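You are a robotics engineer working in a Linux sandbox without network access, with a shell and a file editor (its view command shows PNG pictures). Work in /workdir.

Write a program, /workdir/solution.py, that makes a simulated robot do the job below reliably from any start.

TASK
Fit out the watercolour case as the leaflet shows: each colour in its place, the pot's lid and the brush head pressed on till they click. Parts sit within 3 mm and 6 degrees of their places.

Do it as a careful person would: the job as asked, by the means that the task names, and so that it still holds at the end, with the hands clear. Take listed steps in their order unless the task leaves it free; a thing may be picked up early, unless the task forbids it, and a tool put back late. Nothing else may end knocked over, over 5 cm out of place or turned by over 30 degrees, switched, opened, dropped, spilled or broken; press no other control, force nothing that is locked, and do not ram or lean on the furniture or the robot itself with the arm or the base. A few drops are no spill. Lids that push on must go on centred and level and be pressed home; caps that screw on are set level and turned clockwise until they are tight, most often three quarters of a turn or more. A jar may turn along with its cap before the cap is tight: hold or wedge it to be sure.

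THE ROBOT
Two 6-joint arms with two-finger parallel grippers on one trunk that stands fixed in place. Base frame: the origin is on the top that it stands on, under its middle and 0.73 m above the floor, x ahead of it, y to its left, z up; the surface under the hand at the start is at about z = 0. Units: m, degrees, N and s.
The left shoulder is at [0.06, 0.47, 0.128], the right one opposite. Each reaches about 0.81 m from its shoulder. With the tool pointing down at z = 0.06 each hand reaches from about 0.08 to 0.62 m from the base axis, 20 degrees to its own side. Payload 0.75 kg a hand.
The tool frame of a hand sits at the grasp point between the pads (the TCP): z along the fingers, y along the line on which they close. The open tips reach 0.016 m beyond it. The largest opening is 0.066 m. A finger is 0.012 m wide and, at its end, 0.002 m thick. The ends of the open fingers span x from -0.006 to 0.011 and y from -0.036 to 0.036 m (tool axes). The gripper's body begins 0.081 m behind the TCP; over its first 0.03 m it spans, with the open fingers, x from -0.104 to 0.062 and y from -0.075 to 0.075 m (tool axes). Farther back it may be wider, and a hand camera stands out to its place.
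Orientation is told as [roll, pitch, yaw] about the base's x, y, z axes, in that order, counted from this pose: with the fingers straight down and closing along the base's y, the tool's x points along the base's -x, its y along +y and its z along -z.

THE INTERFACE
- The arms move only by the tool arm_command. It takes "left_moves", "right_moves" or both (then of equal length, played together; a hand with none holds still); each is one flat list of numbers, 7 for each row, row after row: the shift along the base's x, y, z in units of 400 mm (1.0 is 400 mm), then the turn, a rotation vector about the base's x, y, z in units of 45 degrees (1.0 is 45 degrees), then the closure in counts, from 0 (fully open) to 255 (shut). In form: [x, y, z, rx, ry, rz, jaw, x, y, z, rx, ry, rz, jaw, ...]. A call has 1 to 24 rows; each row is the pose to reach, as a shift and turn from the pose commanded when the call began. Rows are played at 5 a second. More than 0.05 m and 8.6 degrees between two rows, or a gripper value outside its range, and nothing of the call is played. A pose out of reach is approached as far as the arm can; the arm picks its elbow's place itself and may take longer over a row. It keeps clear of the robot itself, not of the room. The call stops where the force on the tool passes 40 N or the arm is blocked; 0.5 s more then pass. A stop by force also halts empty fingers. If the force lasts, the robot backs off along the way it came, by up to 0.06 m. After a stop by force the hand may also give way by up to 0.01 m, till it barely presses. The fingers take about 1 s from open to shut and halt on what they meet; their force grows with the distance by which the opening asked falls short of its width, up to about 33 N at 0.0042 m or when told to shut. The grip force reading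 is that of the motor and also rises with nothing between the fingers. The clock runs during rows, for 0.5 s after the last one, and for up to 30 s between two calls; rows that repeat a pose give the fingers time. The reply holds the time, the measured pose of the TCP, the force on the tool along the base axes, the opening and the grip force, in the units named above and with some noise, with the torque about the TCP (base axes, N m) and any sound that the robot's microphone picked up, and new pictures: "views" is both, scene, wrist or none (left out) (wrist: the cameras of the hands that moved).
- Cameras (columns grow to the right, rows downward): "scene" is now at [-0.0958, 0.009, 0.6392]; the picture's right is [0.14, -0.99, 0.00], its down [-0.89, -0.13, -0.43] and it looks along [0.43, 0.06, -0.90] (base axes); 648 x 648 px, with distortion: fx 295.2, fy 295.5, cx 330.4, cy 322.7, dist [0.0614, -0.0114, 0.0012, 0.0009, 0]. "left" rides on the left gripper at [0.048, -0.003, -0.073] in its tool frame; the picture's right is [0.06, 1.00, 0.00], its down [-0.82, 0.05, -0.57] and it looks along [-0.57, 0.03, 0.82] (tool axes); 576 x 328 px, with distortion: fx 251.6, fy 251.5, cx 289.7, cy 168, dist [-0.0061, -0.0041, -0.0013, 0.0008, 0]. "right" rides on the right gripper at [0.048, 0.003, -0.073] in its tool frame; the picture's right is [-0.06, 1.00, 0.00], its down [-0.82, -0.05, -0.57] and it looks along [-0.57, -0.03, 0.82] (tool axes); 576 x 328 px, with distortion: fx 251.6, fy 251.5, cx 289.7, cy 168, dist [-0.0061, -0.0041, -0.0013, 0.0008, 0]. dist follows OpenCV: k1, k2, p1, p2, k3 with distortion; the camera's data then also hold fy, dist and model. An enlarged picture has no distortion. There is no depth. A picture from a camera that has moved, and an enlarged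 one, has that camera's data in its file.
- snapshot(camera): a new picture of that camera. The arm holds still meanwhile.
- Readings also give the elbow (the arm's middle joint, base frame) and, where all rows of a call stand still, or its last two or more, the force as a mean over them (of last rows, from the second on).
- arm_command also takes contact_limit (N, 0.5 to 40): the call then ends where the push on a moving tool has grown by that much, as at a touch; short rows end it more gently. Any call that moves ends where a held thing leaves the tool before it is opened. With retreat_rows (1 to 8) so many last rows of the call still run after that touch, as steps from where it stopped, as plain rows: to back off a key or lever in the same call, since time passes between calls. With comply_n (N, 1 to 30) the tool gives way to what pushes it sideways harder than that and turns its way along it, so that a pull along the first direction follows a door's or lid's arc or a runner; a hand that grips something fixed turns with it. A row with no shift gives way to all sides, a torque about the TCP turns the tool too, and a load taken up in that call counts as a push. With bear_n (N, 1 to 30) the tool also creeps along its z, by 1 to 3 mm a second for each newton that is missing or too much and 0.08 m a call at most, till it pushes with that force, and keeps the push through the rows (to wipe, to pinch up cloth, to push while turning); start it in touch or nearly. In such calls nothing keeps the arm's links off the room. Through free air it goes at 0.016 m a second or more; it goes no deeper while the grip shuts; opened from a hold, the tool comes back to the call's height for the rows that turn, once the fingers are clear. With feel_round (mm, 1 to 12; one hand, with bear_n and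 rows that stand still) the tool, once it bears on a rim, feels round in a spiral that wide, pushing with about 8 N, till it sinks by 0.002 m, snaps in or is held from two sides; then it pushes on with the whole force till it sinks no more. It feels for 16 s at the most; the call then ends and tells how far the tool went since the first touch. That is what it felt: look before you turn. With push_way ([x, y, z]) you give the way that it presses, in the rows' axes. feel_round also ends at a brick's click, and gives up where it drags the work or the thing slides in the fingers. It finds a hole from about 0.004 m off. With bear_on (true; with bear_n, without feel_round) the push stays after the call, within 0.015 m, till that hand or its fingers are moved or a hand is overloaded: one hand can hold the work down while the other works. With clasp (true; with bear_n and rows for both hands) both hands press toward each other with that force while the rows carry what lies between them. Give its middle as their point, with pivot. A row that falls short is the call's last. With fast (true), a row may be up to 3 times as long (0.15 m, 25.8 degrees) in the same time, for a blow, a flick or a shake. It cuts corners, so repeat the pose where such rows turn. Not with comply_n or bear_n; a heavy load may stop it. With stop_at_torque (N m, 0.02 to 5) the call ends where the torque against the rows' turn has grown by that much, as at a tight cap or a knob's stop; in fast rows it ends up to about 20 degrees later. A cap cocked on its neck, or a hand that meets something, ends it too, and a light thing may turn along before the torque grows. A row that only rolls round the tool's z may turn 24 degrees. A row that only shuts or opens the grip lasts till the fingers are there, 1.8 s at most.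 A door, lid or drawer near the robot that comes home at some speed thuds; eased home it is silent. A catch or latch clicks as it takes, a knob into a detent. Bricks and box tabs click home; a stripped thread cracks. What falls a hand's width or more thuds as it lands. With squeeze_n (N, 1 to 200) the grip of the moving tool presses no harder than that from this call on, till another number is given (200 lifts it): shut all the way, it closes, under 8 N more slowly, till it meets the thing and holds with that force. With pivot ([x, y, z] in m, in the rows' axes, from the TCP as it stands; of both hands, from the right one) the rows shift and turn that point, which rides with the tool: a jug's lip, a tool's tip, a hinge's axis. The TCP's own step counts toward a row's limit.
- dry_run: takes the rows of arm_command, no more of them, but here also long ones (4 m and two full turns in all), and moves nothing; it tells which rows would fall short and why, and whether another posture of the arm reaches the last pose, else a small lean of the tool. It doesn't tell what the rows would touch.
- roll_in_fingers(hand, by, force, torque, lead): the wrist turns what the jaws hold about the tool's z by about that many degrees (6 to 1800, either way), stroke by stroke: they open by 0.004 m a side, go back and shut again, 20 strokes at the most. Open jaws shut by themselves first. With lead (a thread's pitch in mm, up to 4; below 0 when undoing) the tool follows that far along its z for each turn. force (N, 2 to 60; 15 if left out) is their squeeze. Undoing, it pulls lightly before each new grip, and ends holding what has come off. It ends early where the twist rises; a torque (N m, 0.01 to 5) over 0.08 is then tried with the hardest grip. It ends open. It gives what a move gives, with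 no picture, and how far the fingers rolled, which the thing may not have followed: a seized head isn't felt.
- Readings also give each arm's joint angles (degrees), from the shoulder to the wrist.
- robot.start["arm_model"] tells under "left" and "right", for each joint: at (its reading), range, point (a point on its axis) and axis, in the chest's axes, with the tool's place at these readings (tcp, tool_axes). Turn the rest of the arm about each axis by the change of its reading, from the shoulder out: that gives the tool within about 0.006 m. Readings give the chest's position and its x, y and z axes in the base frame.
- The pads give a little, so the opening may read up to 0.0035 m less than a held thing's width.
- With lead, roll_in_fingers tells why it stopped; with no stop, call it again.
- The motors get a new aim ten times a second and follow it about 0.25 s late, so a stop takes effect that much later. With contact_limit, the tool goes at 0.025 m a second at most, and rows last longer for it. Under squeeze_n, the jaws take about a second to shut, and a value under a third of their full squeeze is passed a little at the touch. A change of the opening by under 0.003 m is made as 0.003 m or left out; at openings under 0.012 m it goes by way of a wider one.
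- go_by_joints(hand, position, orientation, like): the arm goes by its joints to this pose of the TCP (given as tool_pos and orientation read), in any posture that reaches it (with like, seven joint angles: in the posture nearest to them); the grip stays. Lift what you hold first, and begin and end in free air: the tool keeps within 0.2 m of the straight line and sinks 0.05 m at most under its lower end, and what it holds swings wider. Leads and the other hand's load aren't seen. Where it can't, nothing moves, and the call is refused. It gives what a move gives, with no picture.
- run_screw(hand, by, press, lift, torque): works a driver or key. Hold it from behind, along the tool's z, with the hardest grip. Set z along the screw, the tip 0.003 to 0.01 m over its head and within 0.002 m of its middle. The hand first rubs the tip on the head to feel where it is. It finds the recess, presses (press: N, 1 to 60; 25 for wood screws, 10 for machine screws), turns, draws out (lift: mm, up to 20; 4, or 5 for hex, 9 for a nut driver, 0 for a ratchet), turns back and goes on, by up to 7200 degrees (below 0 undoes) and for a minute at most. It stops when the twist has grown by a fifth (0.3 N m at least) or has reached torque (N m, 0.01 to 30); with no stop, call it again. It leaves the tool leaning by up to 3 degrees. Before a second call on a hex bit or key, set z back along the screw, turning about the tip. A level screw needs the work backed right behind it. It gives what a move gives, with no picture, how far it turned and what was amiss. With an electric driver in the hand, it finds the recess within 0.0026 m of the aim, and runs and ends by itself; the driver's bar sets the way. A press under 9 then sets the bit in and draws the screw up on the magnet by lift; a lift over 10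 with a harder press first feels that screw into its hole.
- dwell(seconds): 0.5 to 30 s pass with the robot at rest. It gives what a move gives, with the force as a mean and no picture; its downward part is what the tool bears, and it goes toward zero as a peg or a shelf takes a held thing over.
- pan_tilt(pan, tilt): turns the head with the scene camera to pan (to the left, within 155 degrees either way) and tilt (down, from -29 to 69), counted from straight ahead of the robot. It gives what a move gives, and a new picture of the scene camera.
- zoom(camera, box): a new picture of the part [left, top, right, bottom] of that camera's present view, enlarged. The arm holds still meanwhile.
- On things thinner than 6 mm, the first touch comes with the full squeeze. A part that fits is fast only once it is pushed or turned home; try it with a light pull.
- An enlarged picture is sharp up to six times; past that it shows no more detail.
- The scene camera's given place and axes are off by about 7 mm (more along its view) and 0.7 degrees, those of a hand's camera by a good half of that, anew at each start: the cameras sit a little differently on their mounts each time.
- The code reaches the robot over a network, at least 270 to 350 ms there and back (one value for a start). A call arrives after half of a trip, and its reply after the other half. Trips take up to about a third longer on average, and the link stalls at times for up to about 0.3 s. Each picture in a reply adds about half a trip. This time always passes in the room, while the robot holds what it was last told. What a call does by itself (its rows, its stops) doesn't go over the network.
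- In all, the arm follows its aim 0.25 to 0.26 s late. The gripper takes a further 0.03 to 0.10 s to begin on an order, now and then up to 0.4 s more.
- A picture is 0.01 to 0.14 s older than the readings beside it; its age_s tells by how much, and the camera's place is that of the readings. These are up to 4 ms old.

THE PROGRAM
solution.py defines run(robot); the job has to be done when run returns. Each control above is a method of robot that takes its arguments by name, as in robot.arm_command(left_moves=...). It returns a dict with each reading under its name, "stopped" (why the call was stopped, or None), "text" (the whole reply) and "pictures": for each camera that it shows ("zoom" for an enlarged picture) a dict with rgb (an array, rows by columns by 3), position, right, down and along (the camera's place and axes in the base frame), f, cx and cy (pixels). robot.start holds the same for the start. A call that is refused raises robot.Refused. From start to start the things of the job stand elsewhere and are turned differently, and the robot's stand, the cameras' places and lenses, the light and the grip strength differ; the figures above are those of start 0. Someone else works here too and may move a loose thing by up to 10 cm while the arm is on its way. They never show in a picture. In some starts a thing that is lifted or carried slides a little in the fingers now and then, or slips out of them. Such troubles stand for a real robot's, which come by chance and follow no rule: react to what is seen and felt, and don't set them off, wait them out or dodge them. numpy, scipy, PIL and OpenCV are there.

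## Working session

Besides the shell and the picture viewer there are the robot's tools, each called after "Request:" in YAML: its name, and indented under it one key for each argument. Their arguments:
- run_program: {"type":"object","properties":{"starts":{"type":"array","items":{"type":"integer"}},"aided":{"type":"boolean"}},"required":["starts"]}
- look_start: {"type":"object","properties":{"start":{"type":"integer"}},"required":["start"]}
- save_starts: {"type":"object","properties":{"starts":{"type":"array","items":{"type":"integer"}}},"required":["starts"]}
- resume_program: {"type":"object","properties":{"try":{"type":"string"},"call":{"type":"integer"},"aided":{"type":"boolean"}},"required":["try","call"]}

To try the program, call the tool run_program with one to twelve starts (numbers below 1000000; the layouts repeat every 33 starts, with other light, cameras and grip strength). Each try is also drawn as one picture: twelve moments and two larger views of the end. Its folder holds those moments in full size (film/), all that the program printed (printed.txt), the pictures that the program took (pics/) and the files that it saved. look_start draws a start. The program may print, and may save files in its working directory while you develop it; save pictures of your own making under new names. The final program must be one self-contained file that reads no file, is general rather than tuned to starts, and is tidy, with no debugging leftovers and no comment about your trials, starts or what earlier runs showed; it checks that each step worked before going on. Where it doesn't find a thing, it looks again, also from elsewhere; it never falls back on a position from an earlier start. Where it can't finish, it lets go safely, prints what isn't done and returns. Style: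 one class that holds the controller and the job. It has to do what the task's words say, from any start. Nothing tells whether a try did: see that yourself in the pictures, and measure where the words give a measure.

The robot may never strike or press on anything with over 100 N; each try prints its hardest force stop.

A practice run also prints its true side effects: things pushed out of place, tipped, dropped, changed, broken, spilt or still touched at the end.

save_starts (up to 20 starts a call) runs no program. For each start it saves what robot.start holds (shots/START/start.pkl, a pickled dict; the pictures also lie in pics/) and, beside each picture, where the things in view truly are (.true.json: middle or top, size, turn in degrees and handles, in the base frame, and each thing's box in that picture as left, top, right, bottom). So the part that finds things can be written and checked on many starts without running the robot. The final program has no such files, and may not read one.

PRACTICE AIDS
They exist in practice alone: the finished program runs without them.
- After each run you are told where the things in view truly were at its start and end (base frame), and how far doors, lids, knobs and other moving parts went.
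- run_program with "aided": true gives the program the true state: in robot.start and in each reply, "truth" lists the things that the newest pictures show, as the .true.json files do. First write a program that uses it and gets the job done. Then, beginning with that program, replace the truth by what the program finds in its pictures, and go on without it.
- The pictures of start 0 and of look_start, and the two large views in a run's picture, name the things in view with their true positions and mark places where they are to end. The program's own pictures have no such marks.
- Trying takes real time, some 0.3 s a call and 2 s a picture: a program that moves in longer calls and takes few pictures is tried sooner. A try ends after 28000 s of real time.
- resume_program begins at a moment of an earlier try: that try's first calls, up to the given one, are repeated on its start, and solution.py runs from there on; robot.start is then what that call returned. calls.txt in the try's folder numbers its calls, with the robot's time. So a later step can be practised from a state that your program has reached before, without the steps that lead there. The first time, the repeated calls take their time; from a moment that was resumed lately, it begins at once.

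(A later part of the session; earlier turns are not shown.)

View /tmp/a.png

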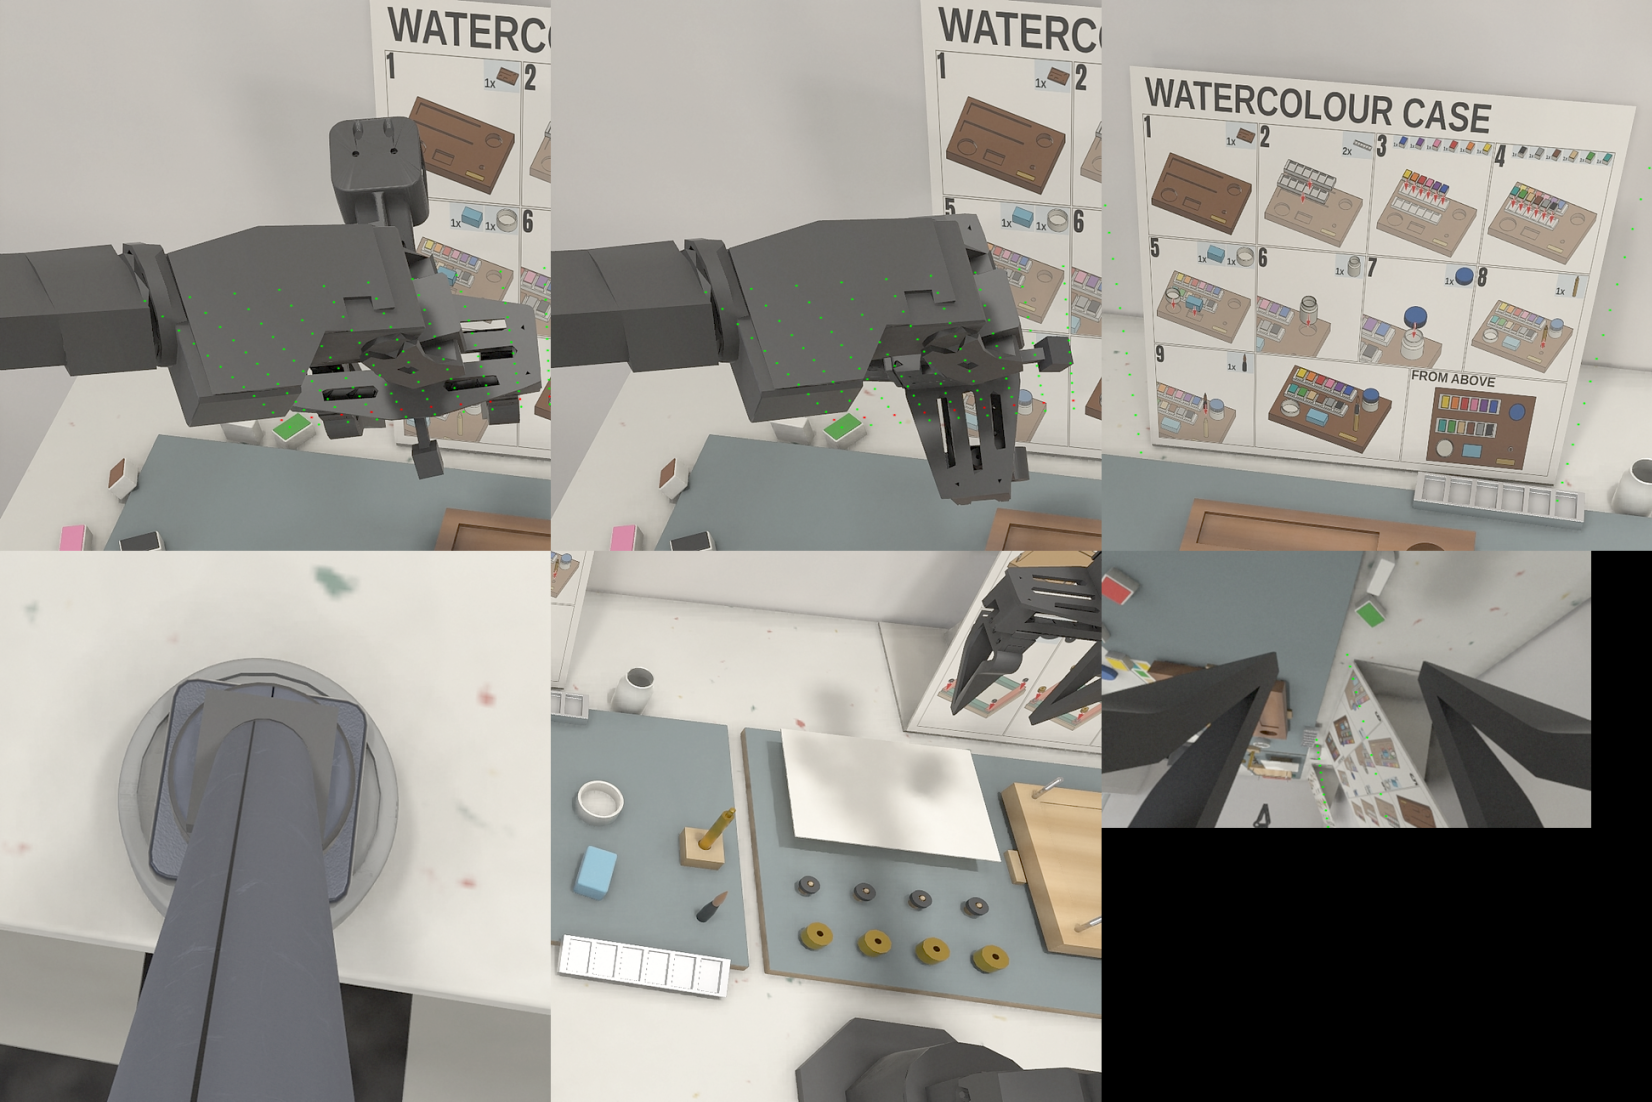

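```bash
cd /workdir; ls -la . dev runs; cat dev/kin.py; cat dev/vis.py; cat dev/shp.py
```

```text
.:
total 36
drwxr-xr-x  7 agent agent 4096 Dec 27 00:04 .
drwxr-xr-x 22 root  root  4096 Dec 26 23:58 ..
drwxr-xr-x  3 agent agent 4096 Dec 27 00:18 dev
-rw-r--r--  1 agent agent  525 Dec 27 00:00 mont.py
drwxr-xr-x  2 agent agent 4096 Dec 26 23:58 pics
drwxr-xr-x  9 agent agent 4096 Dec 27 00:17 runs
drwxr-xr-x 14 agent agent 4096 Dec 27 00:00 shots
-rw-r--r--  1 agent agent 1191 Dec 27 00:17 solution.py
drwxr-xr-x  3 agent agent 4096 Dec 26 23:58 start0

dev:
total 88
drwxr-xr-x 3 agent agent 4096 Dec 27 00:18 .
drwxr-xr-x 7 agent agent 4096 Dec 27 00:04 ..
drwxr-xr-x 2 agent agent 4096 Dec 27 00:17 __pycache__
-rw-r--r-- 1 agent agent 2236 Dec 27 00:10 armfit.py
-rw-r--r-- 1 agent agent 1970 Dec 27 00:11 armfit2.py
-rw-r--r-- 1 agent agent 1248 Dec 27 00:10 ba.py
-rw-r--r-- 1 agent agent 1121 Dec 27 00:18 body.py
-rw-r--r-- 1 agent agent 1292 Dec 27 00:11 cal0.pkl
-rw-r--r-- 1 agent agent 1702 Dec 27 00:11 cal0.py
-rw-r--r-- 1 agent agent 1292 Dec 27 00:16 cal1.pkl
-rw-r--r-- 1 agent agent 1308 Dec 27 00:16 cal1.py
-rw-r--r-- 1 agent agent 3309 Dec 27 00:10 casefit.py
-rw-r--r-- 1 agent agent 1743 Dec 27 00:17 fingfit.py
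-rw-r--r-- 1 agent agent 3494 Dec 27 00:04 kin.py
-rw-r--r-- 1 agent agent 4195 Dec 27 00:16 partfit.py
-rw-r--r-- 1 agent agent 1612 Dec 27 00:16 partfit2.py
-rw-r--r-- 1 agent agent  278 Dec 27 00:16 scene0.pkl
-rw-r--r-- 1 agent agent 2056 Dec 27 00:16 scenefit.py
-rw-r--r-- 1 agent agent 2547 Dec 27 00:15 shp.py
-rw-r--r-- 1 agent agent 4312 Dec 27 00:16 vis.py

runs:
total 36
drwxr-xr-x 9 agent agent 4096 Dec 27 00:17 .
drwxr-xr-x 7 agent agent 4096 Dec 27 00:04 ..
drwxr-xr-x 4 agent agent 4096 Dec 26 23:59 001_start0
drwxr-xr-x 4 agent agent 4096 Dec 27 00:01 003_start0
drwxr-xr-x 4 agent agent 4096 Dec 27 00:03 004_start0
drwxr-xr-x 4 agent agent 4096 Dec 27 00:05 005_start0
drwxr-xr-x 4 agent agent 4096 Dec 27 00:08 006_start0
drwxr-xr-x 4 agent agent 4096 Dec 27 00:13 007_start0
drwxr-xr-x 4 agent agent 4096 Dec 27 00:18 008_start0
import numpy as np
from scipy.spatial.transform import Rotation as Rot
DOWN=np.diag([-1.,1,-1])
def rv(v): return Rot.from_rotvec(v).as_matrix()
def logr(R): return Rot.from_matrix(R).as_rotvec()
def pose(R=None,p=None):
    T=np.eye(4)
    if R is not None:T[:3,:3]=R
    if p is not None:T[:3,3]=p
    return T
def inv(T): return pose(T[:3,:3].T,-T[:3,:3].T@T[:3,3])
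def ori(rpy): return Rot.from_euler('xyz',rpy,degrees=True).as_matrix()@DOWN
def rpy(R): return Rot.from_matrix(R@DOWN).as_euler('xyz',degrees=True)
def read(r,h): return pose(ori(r[h+'_orientation']),r[h+'_tool_pos'])
def joints(r,h): return np.radians(np.delete(r[h+'_joint angles'],2))
def campose(p):
    R=np.c_[p['right'],p['down'],p['along']]
    u,_,v=np.linalg.svd(R)
    return pose(u@v,p['position'])
class Kin:
    def __init__(s,start,h):
        m=start['arm_model'][h]; k=[0,1,3,4,5,6]
        C=pose(np.array(start['chest axes']).T,start['chest position'])
        s.at=np.radians(np.array(m['at'])[k]); s.rng=np.radians(np.array(m['range'])[k])
        s.pt=np.array(m['point'])[k]@C[:3,:3].T+C[:3,3]; s.ax=np.array(m['axis'])[k]@C[:3,:3].T
        s.ax/=np.linalg.norm(s.ax,axis=1)[:,None]
        u,_,v=np.linalg.svd(np.array(m['tool_axes']).T)
        s.T0=C@pose(u@v,m['tcp'])
    def chain(s,q):
        T=np.eye(4);P=[];A=[]
        Rs=Rot.from_rotvec(s.ax*(q-s.at)[:,None]).as_matrix()
        for i in range(6):
            P.append(T[:3,:3]@s.pt[i]+T[:3,3]);A.append(T[:3,:3]@s.ax[i])
            T=T@pose(Rs[i],s.pt[i]-Rs[i]@s.pt[i])
        return T@s.T0,np.array(P),np.array(A)
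    def fk(s,q): return s.chain(q)[0]
    def jac(s,q):
        T,P,A=s.chain(q)
        return T,np.r_[np.cross(A,T[:3,3]-P).T,A.T]
    def ik(s,G,q):
        q=np.array(q,float)
        for _ in range(60):
            T,J=s.jac(q)
            e=np.r_[G[:3,3]-T[:3,3],logr(G[:3,:3]@T[:3,:3].T)]
            if np.abs(e).max()<1e-7:break
            d=np.linalg.solve(J.T@J+1e-6*np.eye(6),J.T@e)
            q+=d*min(1,0.3/np.abs(d).max())
        return q
class Arm:
    def __init__(s,robot,h,log):
        s.robot=robot;s.h=h;s.r=robot.start;s.kin=Kin(robot.start,h);s.cmd=read(s.r,h);s.jaw=0;s.log=log
    def T(s): return read(s.r,s.h)
    def q(s): return s.kin.ik(s.T(),joints(s.r,s.h))
    def rows(s,poses,jaw=None,views='none',tag='',**kw):
        if jaw is not None:s.jaw=jaw
        out=[]
        for P in poses:
            out+=list((P[:3,3]-s.cmd[:3,3])/0.4)+list(np.degrees(logr(P[:3,:3]@s.cmd[:3,:3].T))/45)+[s.jaw]
        r=s.robot.arm_command(**{s.h+'_moves':[float(x) for x in out]},views=views,**kw)
        s.cmd=poses[-1].copy();s.r=r
        if r['stopped']:print('STOP',r['stopped'])
        s.log.append(dict(h=s.h,tag=tag,cmd=s.cmd,r={k:v for k,v in r.items() if k not in('truth',)}))
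        return r
    def line(s,A,B,step=0.04,ang=8):
        d=B[:3,3]-A[:3,3];w=logr(B[:3,:3]@A[:3,:3].T)
        n=int(max(1,np.ceil(np.linalg.norm(d)/step),np.ceil(np.degrees(np.linalg.norm(w))/ang)))
        return [pose(rv(w*i/n)@A[:3,:3],A[:3,3]+d*i/n) for i in range(1,n+1)]
    def to(s,G,step=0.04,hold=1,**kw):
        P=s.line(s.cmd,G,step)+[G]*hold
        while len(P)>24:
            s.rows(P[:20]);P=P[20:]
        return s.rows(P,**kw)
    def zoom(s,box,tag=''):
        r=s.robot.zoom(camera=s.h,box=box)
        s.log.append(dict(h=s.h,tag=tag,cmd=s.cmd,zoom=r['pictures']['zoom'],r={k:v for k,v in s.r.items() if k not in('truth','pictures')}))
        return r['pictures']['zoom']
import numpy as np,cv2
from kin import *
def view(p):
    img=np.asarray(p['rgb']);f=p['f']
    if p.get('dist') is not None:
        K=np.array([[f,0,p['cx']],[0,p.get('fy',f),p['cy']],[0,0,1]]);K2=K.copy();K2[1,1]=f
        img=cv2.undistort(img,K,np.array(p['dist'],float),None,K2)
    return dict(rgb=img,img=cv2.GaussianBlur(img.astype(np.float32),(0,0),0.8),T=campose(p),f=f,c=np.array([p['cx'],p['cy']]))
def app(T,P): return P@T[:3,:3].T+T[:3,3]
def proj(v,P,T=None):
    C=app(inv(v['T'] if T is None else T),np.asarray(P,float))
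    return C[...,:2]/C[...,2:]*v['f']+v['c']
def hit(v,uv,z):
    d=np.c_[(np.atleast_2d(uv)-v['c'])/v['f'],np.ones(len(np.atleast_2d(uv)))]@v['T'][:3,:3].T
    o=v['T'][:3,3];return o+d*((z-o[2])/d[:,2:])
def rect(v,x0,x1,y0,y1,z,res):
    X,Y=np.meshgrid(np.arange(x1,x0,-res),np.arange(y1,y0,-res),indexing='ij')
    uv=proj(v,np.stack([X,Y,X*0+z],-1)).astype(np.float32)
    return cv2.remap(v['rgb'],uv[...,0],uv[...,1],cv2.INTER_CUBIC)
def save(f,im): cv2.imwrite(f,np.clip(im,0,255).astype(np.uint8)[...,::-1])

def grab(img,uv):
    sh=uv.shape[:-1];m=uv.reshape(-1,2).astype(np.float32);n=len(m)
    pad=(-n)%1024
    m=np.concatenate([m,np.zeros((pad,2),np.float32)]).reshape(-1,1024,2)
    out=cv2.remap(img,m,None,cv2.INTER_LINEAR,borderMode=cv2.BORDER_REPLICATE)
    return out.reshape(len(m)*1024,-1)[:n].reshape(sh+(-1,))
def tensor(v,s):
    k=('S',s)
    if k not in v:
        g=cv2.GaussianBlur(v['rgb'].astype(np.float32),(0,0),s)
        gx=cv2.Sobel(g,-1,1,0)/8*s;gy=cv2.Sobel(g,-1,0,1)/8*s
        S=np.dstack([(gx*gx).mean(2),(gx*gy).mean(2),(gy*gy).mean(2)])
        if 'mask' in v:S[v['mask']>0]=0
        S[:2]=S[-2:]=0;S[:,:2]=S[:,-2:]=0
        v[k]=S
    return v[k]
def support(v,uv,n,s,g0=2.):
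    S=grab(tensor(v,s),uv)
    a=S[...,0]*n[...,0]**2+2*S[...,1]*n[...,0]*n[...,1]+S[...,2]*n[...,1]**2
    b=S[...,0]+S[...,2]-a
    g=np.maximum(np.sqrt(np.maximum(a,0))-1.5*np.sqrt(np.maximum(b,0)),0)
    return g/(g+g0)
def normals(v,P,D,T=None):
    uv=proj(v,P,T);t=proj(v,P+D*1e-4,T)-uv
    t/=np.linalg.norm(t,axis=-1,keepdims=True)+1e-12
    return uv,np.stack([-t[...,1],t[...,0]],-1)
def inside(v,uv,m=3):
    H,W=v['rgb'].shape[:2]
    ok=(uv[:,0]>m)&(uv[:,1]>m)&(uv[:,0]<W-1-m)&(uv[:,1]<H-1-m)
    if 'mask' in v: ok[ok]&=v['mask'][uv[ok,1].round().astype(int),uv[ok,0].round().astype(int)]==0
    return ok
def find(v,uv,n,reach,gmin=1.5):
    k=np.arange(-reach-2,reach+3);t=np.c_[n[:,1],-n[:,0]]
    pts=uv[:,None,None]+n[:,None,None]*k[None,:,None,None]+t[:,None,None]*np.array([-2,-1,0,1,2])[None,None,:,None]
    pr=grab(v['img'],pts).mean(2)
    g=np.sqrt(((pr[:,2:]-pr[:,:-2])**2).mean(2))/2
    pk=(g[:,1:-1]>=g[:,:-2])&(g[:,1:-1]>g[:,2:])
    sc=g[:,1:-1]/(g[:,1:-1]+3)*pk*np.exp(-0.5*(k[2:-2]/(0.6*reach))**2)
    i=sc.argmax(1);r=np.arange(len(uv))
    a,b,c=g[r,i],g[r,i+1],g[r,i+2]
    off=k[2:-2][i]+np.clip(0.5*(a-c)/np.minimum(a-2*b+c,-1e-6),-.5,.5)
    return off,np.where(pk[r,i]&(b>gmin),b,0)
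def seg(a,b,step,n1=(0,0,1),n2=None):
    a=np.array(a,float);b=np.array(b,float);L=np.linalg.norm(b-a)
    t=(np.arange(step)+0.75)/(step+0.5)
    P=a+t[:,None]*(b-a)
    return np.c_[P,np.tile((b-a)/L,(step,1)),np.tile(n1,(step,1)),np.tile(n1 if n2 is None else n2,(step,1))]
def rectedges(cx,cy,z,w,l,nx,ny,kind='top'):
    c=[(cx+w/2,cy+l/2),(cx-w/2,cy+l/2),(cx-w/2,cy-l/2),(cx+w/2,cy-l/2)]
    out=[]
    for i,(n,N) in enumerate(zip([nx,ny,nx,ny],[(0,1,0),(-1,0,0),(0,-1,0),(1,0,0)])):
        N={'top':(0,0,1),'floor':-np.array(N),'foot':N}[kind]
        out.append(seg(c[i]+(z,),c[(i+1)%4]+(z,),n,N))
    return np.vstack(out)
def circ(cx,cy,z,d,n,kind='top'):
    a=np.arange(n)*2*np.pi/n;u=np.c_[np.cos(a),np.sin(a),0*a]
    N={'top':np.tile([0,0,1],(n,1)),'floor':-u,'foot':u}[kind]
    return np.c_[u*d/2+[cx,cy,z],-u[:,1],u[:,0],0*a,N,N]
def visible(E,c,th=0.05):
    d=c-E[:,:3];d/=np.linalg.norm(d,axis=1)[:,None]
    return ((d*E[:,6:9]).sum(1)>th)|((d*E[:,9:12]).sum(1)>th)
def draw(v,uv,sc=2,col=(0,255,0),im=None):
    if im is None: im=cv2.resize(v['rgb'],None,fx=sc,fy=sc,interpolation=cv2.INTER_CUBIC)
    for p in uv:
        if np.abs(p).max()<5000: cv2.circle(im,tuple(int(x) for x in np.round(((p+.5)*sc-.5)*16)),10,col,-1,cv2.LINE_AA,4)
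    return im
def twist(x): return pose(rv(x[3:]),x[:3])
from vis import *
UP=np.array([0.,0,1])
def unit(v): return v/(np.linalg.norm(v,axis=-1,keepdims=True)+1e-12)
def rows(P,D,N1,N2,r=0,side=0,slope=0,w=1):
    n=len(P);b=lambda a,k:np.broadcast_to(np.asarray(a,float).reshape(-1,k),(n,k))
    return np.hstack([P,b(D,3),b(N1,3),b(N2,3),b(r,1),b(side,1),b(slope,1),b(w,1)])
def line(a,b,n,N1,N2=None,**kw):
    a=np.array(a,float);b=np.array(b,float);t=(np.arange(n)+0.9)/(n+0.8)
    return rows(a+t[:,None]*(b-a),unit(b-a),N1,N1 if N2 is None else N2,**kw)
def faces(kind,out):
    up=np.broadcast_to(UP,np.shape(out))
    return {'flat':(up,up),'top':(up,out),'foot':(-up,out),'floor':(-out,-out)}[kind]
def rect_(c,sx,sy,nx,ny,kind='flat',**kw):
    out=[]
    for s in(1,-1):
        out.append(line(np.add(c,(-sx/2,s*sy/2,0)),np.add(c,(sx/2,s*sy/2,0)),nx,*faces(kind,np.array([0.,s,0])),**kw))
        out.append(line(np.add(c,(s*sx/2,-sy/2,0)),np.add(c,(s*sx/2,sy/2,0)),ny,*faces(kind,np.array([s,0.,0])),**kw))
    return np.vstack(out)
def ring(c,d,n,kind='flat',**kw):
    a=(np.arange(n)+.5)*2*np.pi/n;u=np.c_[np.cos(a),np.sin(a),0*a]
    return rows(u*d/2+c,np.cross(UP,u),*faces(kind,u),**kw)
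def box(sx,sy,z0,z1,n,r=0,w=1):
    sx-=2*r;sy-=2*r;z0+=r;z1-=r
    out=[rect_((0,0,z1),sx,sy,n[0],n[1],'top',r=r,w=w),rect_((0,0,z0),sx,sy,n[0],n[1],'foot',r=r,w=w)]
    for a in(1,-1):
        for b in(1,-1): out.append(line((a*sx/2,b*sy/2,z0),(a*sx/2,b*sy/2,z1),n[2],(a,0,0),(0,b,0),r=r,w=w))
    return np.vstack(out)
def limbs(z0,d0,z1,d1,n,w=1):
    t=(np.arange(n)+0.7)/(n+0.4);P=np.outer(z0+t*(z1-z0),UP)
    return np.vstack([rows(P,UP,UP,UP,(d0+t*(d1-d0))/2,s,(d1-d0)/2/(z1-z0),w) for s in(1,-1)])
def outline(E,c):
    P,D,N1,N2=E[:,0:3],E[:,3:6],E[:,6:9],E[:,9:12];r,side,slope,w=E[:,12:].T
    v=c[...,None,:]-P;u=unit(v)
    f1=(u*N1).sum(-1);f2=(u*N2).sum(-1)
    mid=unit(N1+N2);sil=unit(np.cross(D,u));sil=sil*np.sign((sil*mid).sum(-1))[...,None]
    both=np.minimum(f1,f2)>0
    n=np.where(both[...,None],mid,sil)
    wt=w*(np.maximum(f1,f2)>0.03)*np.where(both&(r>0),0.15,1)
    T=np.broadcast_to(D,n.shape).copy();k=side!=0
    if k.any():
        vk=v[...,k,:];rad=vk*[1,1,0];dist=np.linalg.norm(rad,axis=-1)+1e-9;e=rad/dist[...,None]
        cs=(slope[k]*vk[...,2]+r[k])/dist
        n[...,k,:]=e*np.clip(cs,-1,1)[...,None]+np.cross(UP,e)*(side[k]*np.sqrt(np.maximum(1-cs**2,0)))[...,None]
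        T[...,k,:]=UP+slope[k,None]*n[...,k,:];wt[...,k]=w[k]*(np.abs(cs)<0.9)
    return P+r[:,None]*n,T,wt
def mm(E):
    E=np.vstack(E).copy();E[:,:3]/=1000;E[:,12]/=1000;return E
```

```bash
cd /workdir; cat solution.py; cat dev/casefit.py; cat dev/cal1.py; cat dev/fingfit.py
```

```text
import sys,pickle
sys.path.insert(0,'/workdir/dev')
from vis import *
cal=pickle.load(open('/workdir/dev/cal1.pkl','rb'))
def run(robot):
    log=[]
    L=Arm(robot,'left',log);R=Arm(robot,'right',log)
    def true(A): c=cal[A.h];return c['B']@A.kin.fk(A.q()+c['dq'])
    def goto(A,G):
        c=cal[A.h];q=A.kin.ik(inv(c['B'])@G,A.q())-c['dq'];A.to(A.kin.fk(q),hold=2)
    out=[]
    c=np.array([0.36,0.15,0.2])
    al=unit=(c-cal['scene'][:3,3]);al/=np.linalg.norm(al)
    for yaw in(15,105):
        goto(L,pose(ori([0,0,yaw])@np.eye(3),[0.36,0.2,0.17]))
        goto(L,pose(rv(np.radians(-35)*np.array([-.2,1,0]))@ori([0,0,yaw]),[0.42,0.2,0.17]))
        r=robot.zoom(camera='scene',box=[140,60,310,230]);out.append((r['pictures']['zoom'],true(L),true(R)))
    goto(L,pose(ori([0,0,0]),[0.3,0.5,0.25]))
    for b in([245,50,445,220],[290,360,390,460],[480,150,648,400]):
        r=robot.zoom(camera='scene',box=b);out.append((r['pictures']['zoom'],true(L),true(R)))
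    goto(L,pose(ori([0,0,-80])@rv([0,np.radians(-25),0]),[0.52,0.45,0.15]))
    r=robot.zoom(camera='left',box=[0,0,576,328]);out.append((r['pictures']['zoom'],true(L),true(R)))
    pickle.dump(out,open('log.pkl','wb'))
import pickle
from vis import *
from scipy.optimize import least_squares
d=pickle.load(open('../runs/006_start0/log.pkl','rb'))
names='W L H p1x p1y p2x p2y pw pl pd dx dy dd ddep bx by bw bl bd ox oy od odep hx hy hd lx ly lw ll'.split()
g0=dict(W=190,L=270,H=20,p1x=61,p1y=38,p2x=0,p2y=38,pw=39.6,pl=167.6,pd=4,dx=-57.5,dy=88,dd=51.6,ddep=6,bx=-58,by=11,bw=33.6,bl=51.6,bd=7,ox=53,oy=-92,od=43,odep=12,hx=-43,hy=-92,hd=13,lx=-77.5,ly=-85,lw=14,ll=50)
def model(x):
    g=dict(zip(names,np.array(x)/1000));G=type('G',(),g)
    return np.vstack([rectedges(0,0,0,G.W,G.L,24,32),rectedges(0,0,-G.H,G.W,G.L,8,10,'foot')]+
     [rectedges(a,b,z,w,l,nx,ny,k) for a,b,w,l,dp,nx,ny in[(G.p1x,G.p1y,G.pw,G.pl,G.pd,6,22),(G.p2x,G.p2y,G.pw,G.pl,G.pd,6,22),(G.bx,G.by,G.bw,G.bl,G.bd,6,8)] for z,k in((0,'top'),(-dp,'floor'))]+
     [circ(a,b,z,dd,24,k) for a,b,dd,dp in[(G.dx,G.dy,G.dd,G.ddep),(G.ox,G.oy,G.od,G.odep)] for z,k in((0,'top'),(-dp,'floor'))]+
     [circ(G.hx,G.hy,0,G.hd,12),rectedges(G.lx,G.ly,0,G.lw,G.ll,3,8)])
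def coarse(v,E,T):
    E=E[visible(E,T[:3,3])][::3]
    best=None
    for roll in np.radians(np.arange(-6,7,2)):
      for dz in(-0.012,0,0.012):
        T2=T@twist(np.r_[0,0,dz,0,0,roll])
        uv,n=normals(v,E[:,:3],E[:,3:6],T2);ok=inside(v,uv)
        st=v['f']/250*2
        sh=np.stack(np.meshgrid(np.arange(-15,16)*st,np.arange(-15,16)*st),-1).reshape(-1,2)
        s=support(v,uv[ok]+sh[:,None],n[ok],max(1.5,round(st*.7,1))).mean(1)
        i=s.argmax()
        if best is None or s[i]>best[0]:best=(s[i],T2@twist(np.r_[0,0,0,sh[i,1]/v['f'],-sh[i,0]/v['f'],0]))
    return best[1]
def meas(v,E,T,reach):
    idx=np.where(visible(E,T[:3,3],0.15))[0]
    uv,n=normals(v,E[idx,:3],E[idx,3:6],T);ok=inside(v,uv)&(app(inv(T),E[idx,:3])[:,2]>0.02);idx=idx[ok];uv=uv[ok];n=n[ok]
    off,g=find(v,uv,n,reach);k=g>0
    return idx[k],uv[k]+n[k]*off[k,None],n[k]
def fit(v,E,T,reaches=(8,6,4,3,2,2)):
    for r in reaches:
        idx,uv,n=meas(v,E,T,r)
        res=least_squares(lambda x:((proj(v,E[idx,:3],T@twist(x))-uv)*n).sum(1),np.zeros(6),loss='cauchy',f_scale=r/8,x_scale=0.01,max_nfev=15)
        T=T@twist(res.x)
    return T,np.median(np.abs(res.fun)),len(idx)
def fingermask(h):
    ims=np.array([view(e['r']['pictures'][h])['rgb'] for e in d['log'] if e['tag']=='cal' and e['h']==h])
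    m=(np.percentile(ims.mean(3),60,axis=0)<55).astype(np.uint8)
    return cv2.dilate(m,np.ones((9,9)))
if __name__=='__main__':
    x=np.array([g0[k] for k in names],float);E=model(x)
    C=pose(None,[0.372,0.09,0.032])
    V=[]
    for p in d['sc'][:3]:
        v=view(p);v['h']='scene';V.append(v)
    M={h:fingermask(h) for h in('left','right')}
    for e in d['log']:
        if e['tag']=='cal':
            v=view(e['r']['pictures'][e['h']]);v['h']=e['h'];v['e']=e;v['mask']=M[e['h']];V.append(v)
    for v in V:
        T=coarse(v,E,inv(C)@v['T']);v['P'],m,n=fit(v,E,T);v['m']=m
        D=inv(v['T'])@C@v['P']
        print(v['h'],round(m,2),n,(D[:3,3]*1000).round(1),np.degrees(logr(D[:3,:3])).round(1))
    pickle.dump([{k:a for k,a in v.items() if isinstance(k,str)} for v in V],open('/tmp/V.pkl','wb'))
    ims=[draw(v,proj(v,E[visible(E,v['P'][:3,3]),:3],v['P']),1)[:328,:576] for v in V[3:9]+V[-6:]]
    save('/tmp/a.png',np.vstack([np.hstack(ims[i:i+3]) for i in range(0,12,3)]))
import pickle
from vis import *
from scipy.optimize import least_squares
d=pickle.load(open('../runs/006_start0/log.pkl','rb'))
V=pickle.load(open('/tmp/V2.pkl','rb'))
C=pose(None,[0.360,0.083,0.034])
for v in V:v['P'][:3,3]*=1.0054
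out={'C':C}
for h in('left','right'):
    K=Kin(d['start'],h)
    W=[v for v in V if v['h']==h and v['m']<0.3]
    Xs=[inv(read(v['e']['r'],h))@v['T'] for v in W]
    X=pose(Rot.from_matrix([a[:3,:3] for a in Xs]).mean().as_matrix(),np.mean([a[:3,3] for a in Xs],0))
    for v in W:v['q']=K.ik(read(v['e']['r'],h),joints(v['e']['r'],h))
    def res(x):
        o=[]
        for v in W:
            E=inv(twist(x[12:])@K.fk(v['q']+x[:6])@X@twist(x[6:12]))@C@v['P']
            o.append(np.r_[E[:3,3]*1000,np.degrees(logr(E[:3,:3]))*4])
        return np.r_[np.ravel(o),x[:12]*5,x[12:15]*50,x[15:]*50]
    s=least_squares(res,np.zeros(18),x_scale=0.01,loss='soft_l1');x=s.x
    print(np.sqrt((s.fun[:-18].reshape(-1,6)**2).mean(0)),np.degrees(x[:6]).round(2),(x[6:9]*1000).round(1),(x[12:15]*1000).round(1),np.degrees(x[15:]).round(2))
    out[h]=dict(dq=x[:6],X=X@twist(x[6:12]),B=twist(x[12:]))
    print(out[h]['X'].round(4))

T=inv(pose(None,[0.356,0.082,0.034]))@pickle.load(open('scene0.pkl','rb'));T[:3,3]*=1.0054
out['scene']=C@T
pickle.dump(out,open('cal1.pkl','wb'))
from partfit import *
def fingers(G,w):
    E=[]
    for s in(1,-1):
        y=s*(w/2+G.dy);yo=y+s*G.t
        E+=[line((G.x0,y,16),(G.x1,y,16),6,(1,0,-1)),line((G.x0,y,16),(G.x0-G.a,y,-14),12,(1,0,-1)),line((G.x1,yo,16),(G.x1+G.b,yo+s*G.c,-14),12,(1,0,-1)),line((G.x1,y,16),(G.x1,yo,16),1,(1,0,-1)),line((G.x1,y,16),(G.x1+G.b,y,-14),8,(1,0,-1))]
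    return mm(E)
V=[]
for e in d['log']:
    if 'zoom' in e and (e['tag']=='finger' or e['tag'] in('handle','pot','carrier')):
        v=view(e['zoom']);v['h']=e['h'];v['w']=e['r'][e['h']+'_width']*1000;V.append(v)
g0=dict(x0=-6,x1=6,dy=0,t=2,a=6,b=6,c=6);names=['dy','t','a','b','c']
x=np.r_[[g0[k] for k in names],np.zeros(6)];n=5
def un(x,v):
    G=type('G',(),{**g0,**dict(zip(names,x))});i=n+3*(v['h']=='right')
    return fingers(G,v['w']),pose(None,x[i:i+3]/1000)@cal[v['h']]['X']
for reach in(24,16,12,8,6,4,3,3):
    M=[]
    for v in V:
        E,T=un(x,v);uv,nr=normals(v,E[:,:3],E[:,3:6],T);k=np.where(inside(v,uv))[0]
        if not len(k):M.append((k,uv[k],nr[k]));continue
        off,gs=find(v,uv[k],nr[k],reach,4.0 if reach>4 else 1);ok=gs>0;k=k[ok];M.append((k,uv[k]+nr[k]*off[ok,None],nr[k]))
    def res(x):
        return np.concatenate([((proj(v,un(x,v)[0][k,:3],un(x,v)[1])-uv)*nr).sum(1) for v,(k,uv,nr) in zip(V,M)]+[x*.02])
    s=least_squares(res,x,loss='cauchy',f_scale=reach/8,max_nfev=15);x=s.x
print(x.round(2),np.median(np.abs(s.fun)))
for h in('left','right'):print(un(x,dict(h=h,w=1))[1].round(4))
ims=[draw(v,proj(v,un(x,v)[0][:,:3],un(x,v)[1]),1,im=(255*(v['rgb']/255)**.6).astype(np.uint8))[:318] for v in V[:6]]
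ims=[cv2.resize(i,(576,318)) if i.shape[:2]!=(318,576) else i for i in ims]
save('/tmp/a.png',np.vstack([np.hstack(ims[:3]),np.hstack(ims[3:])]))
```

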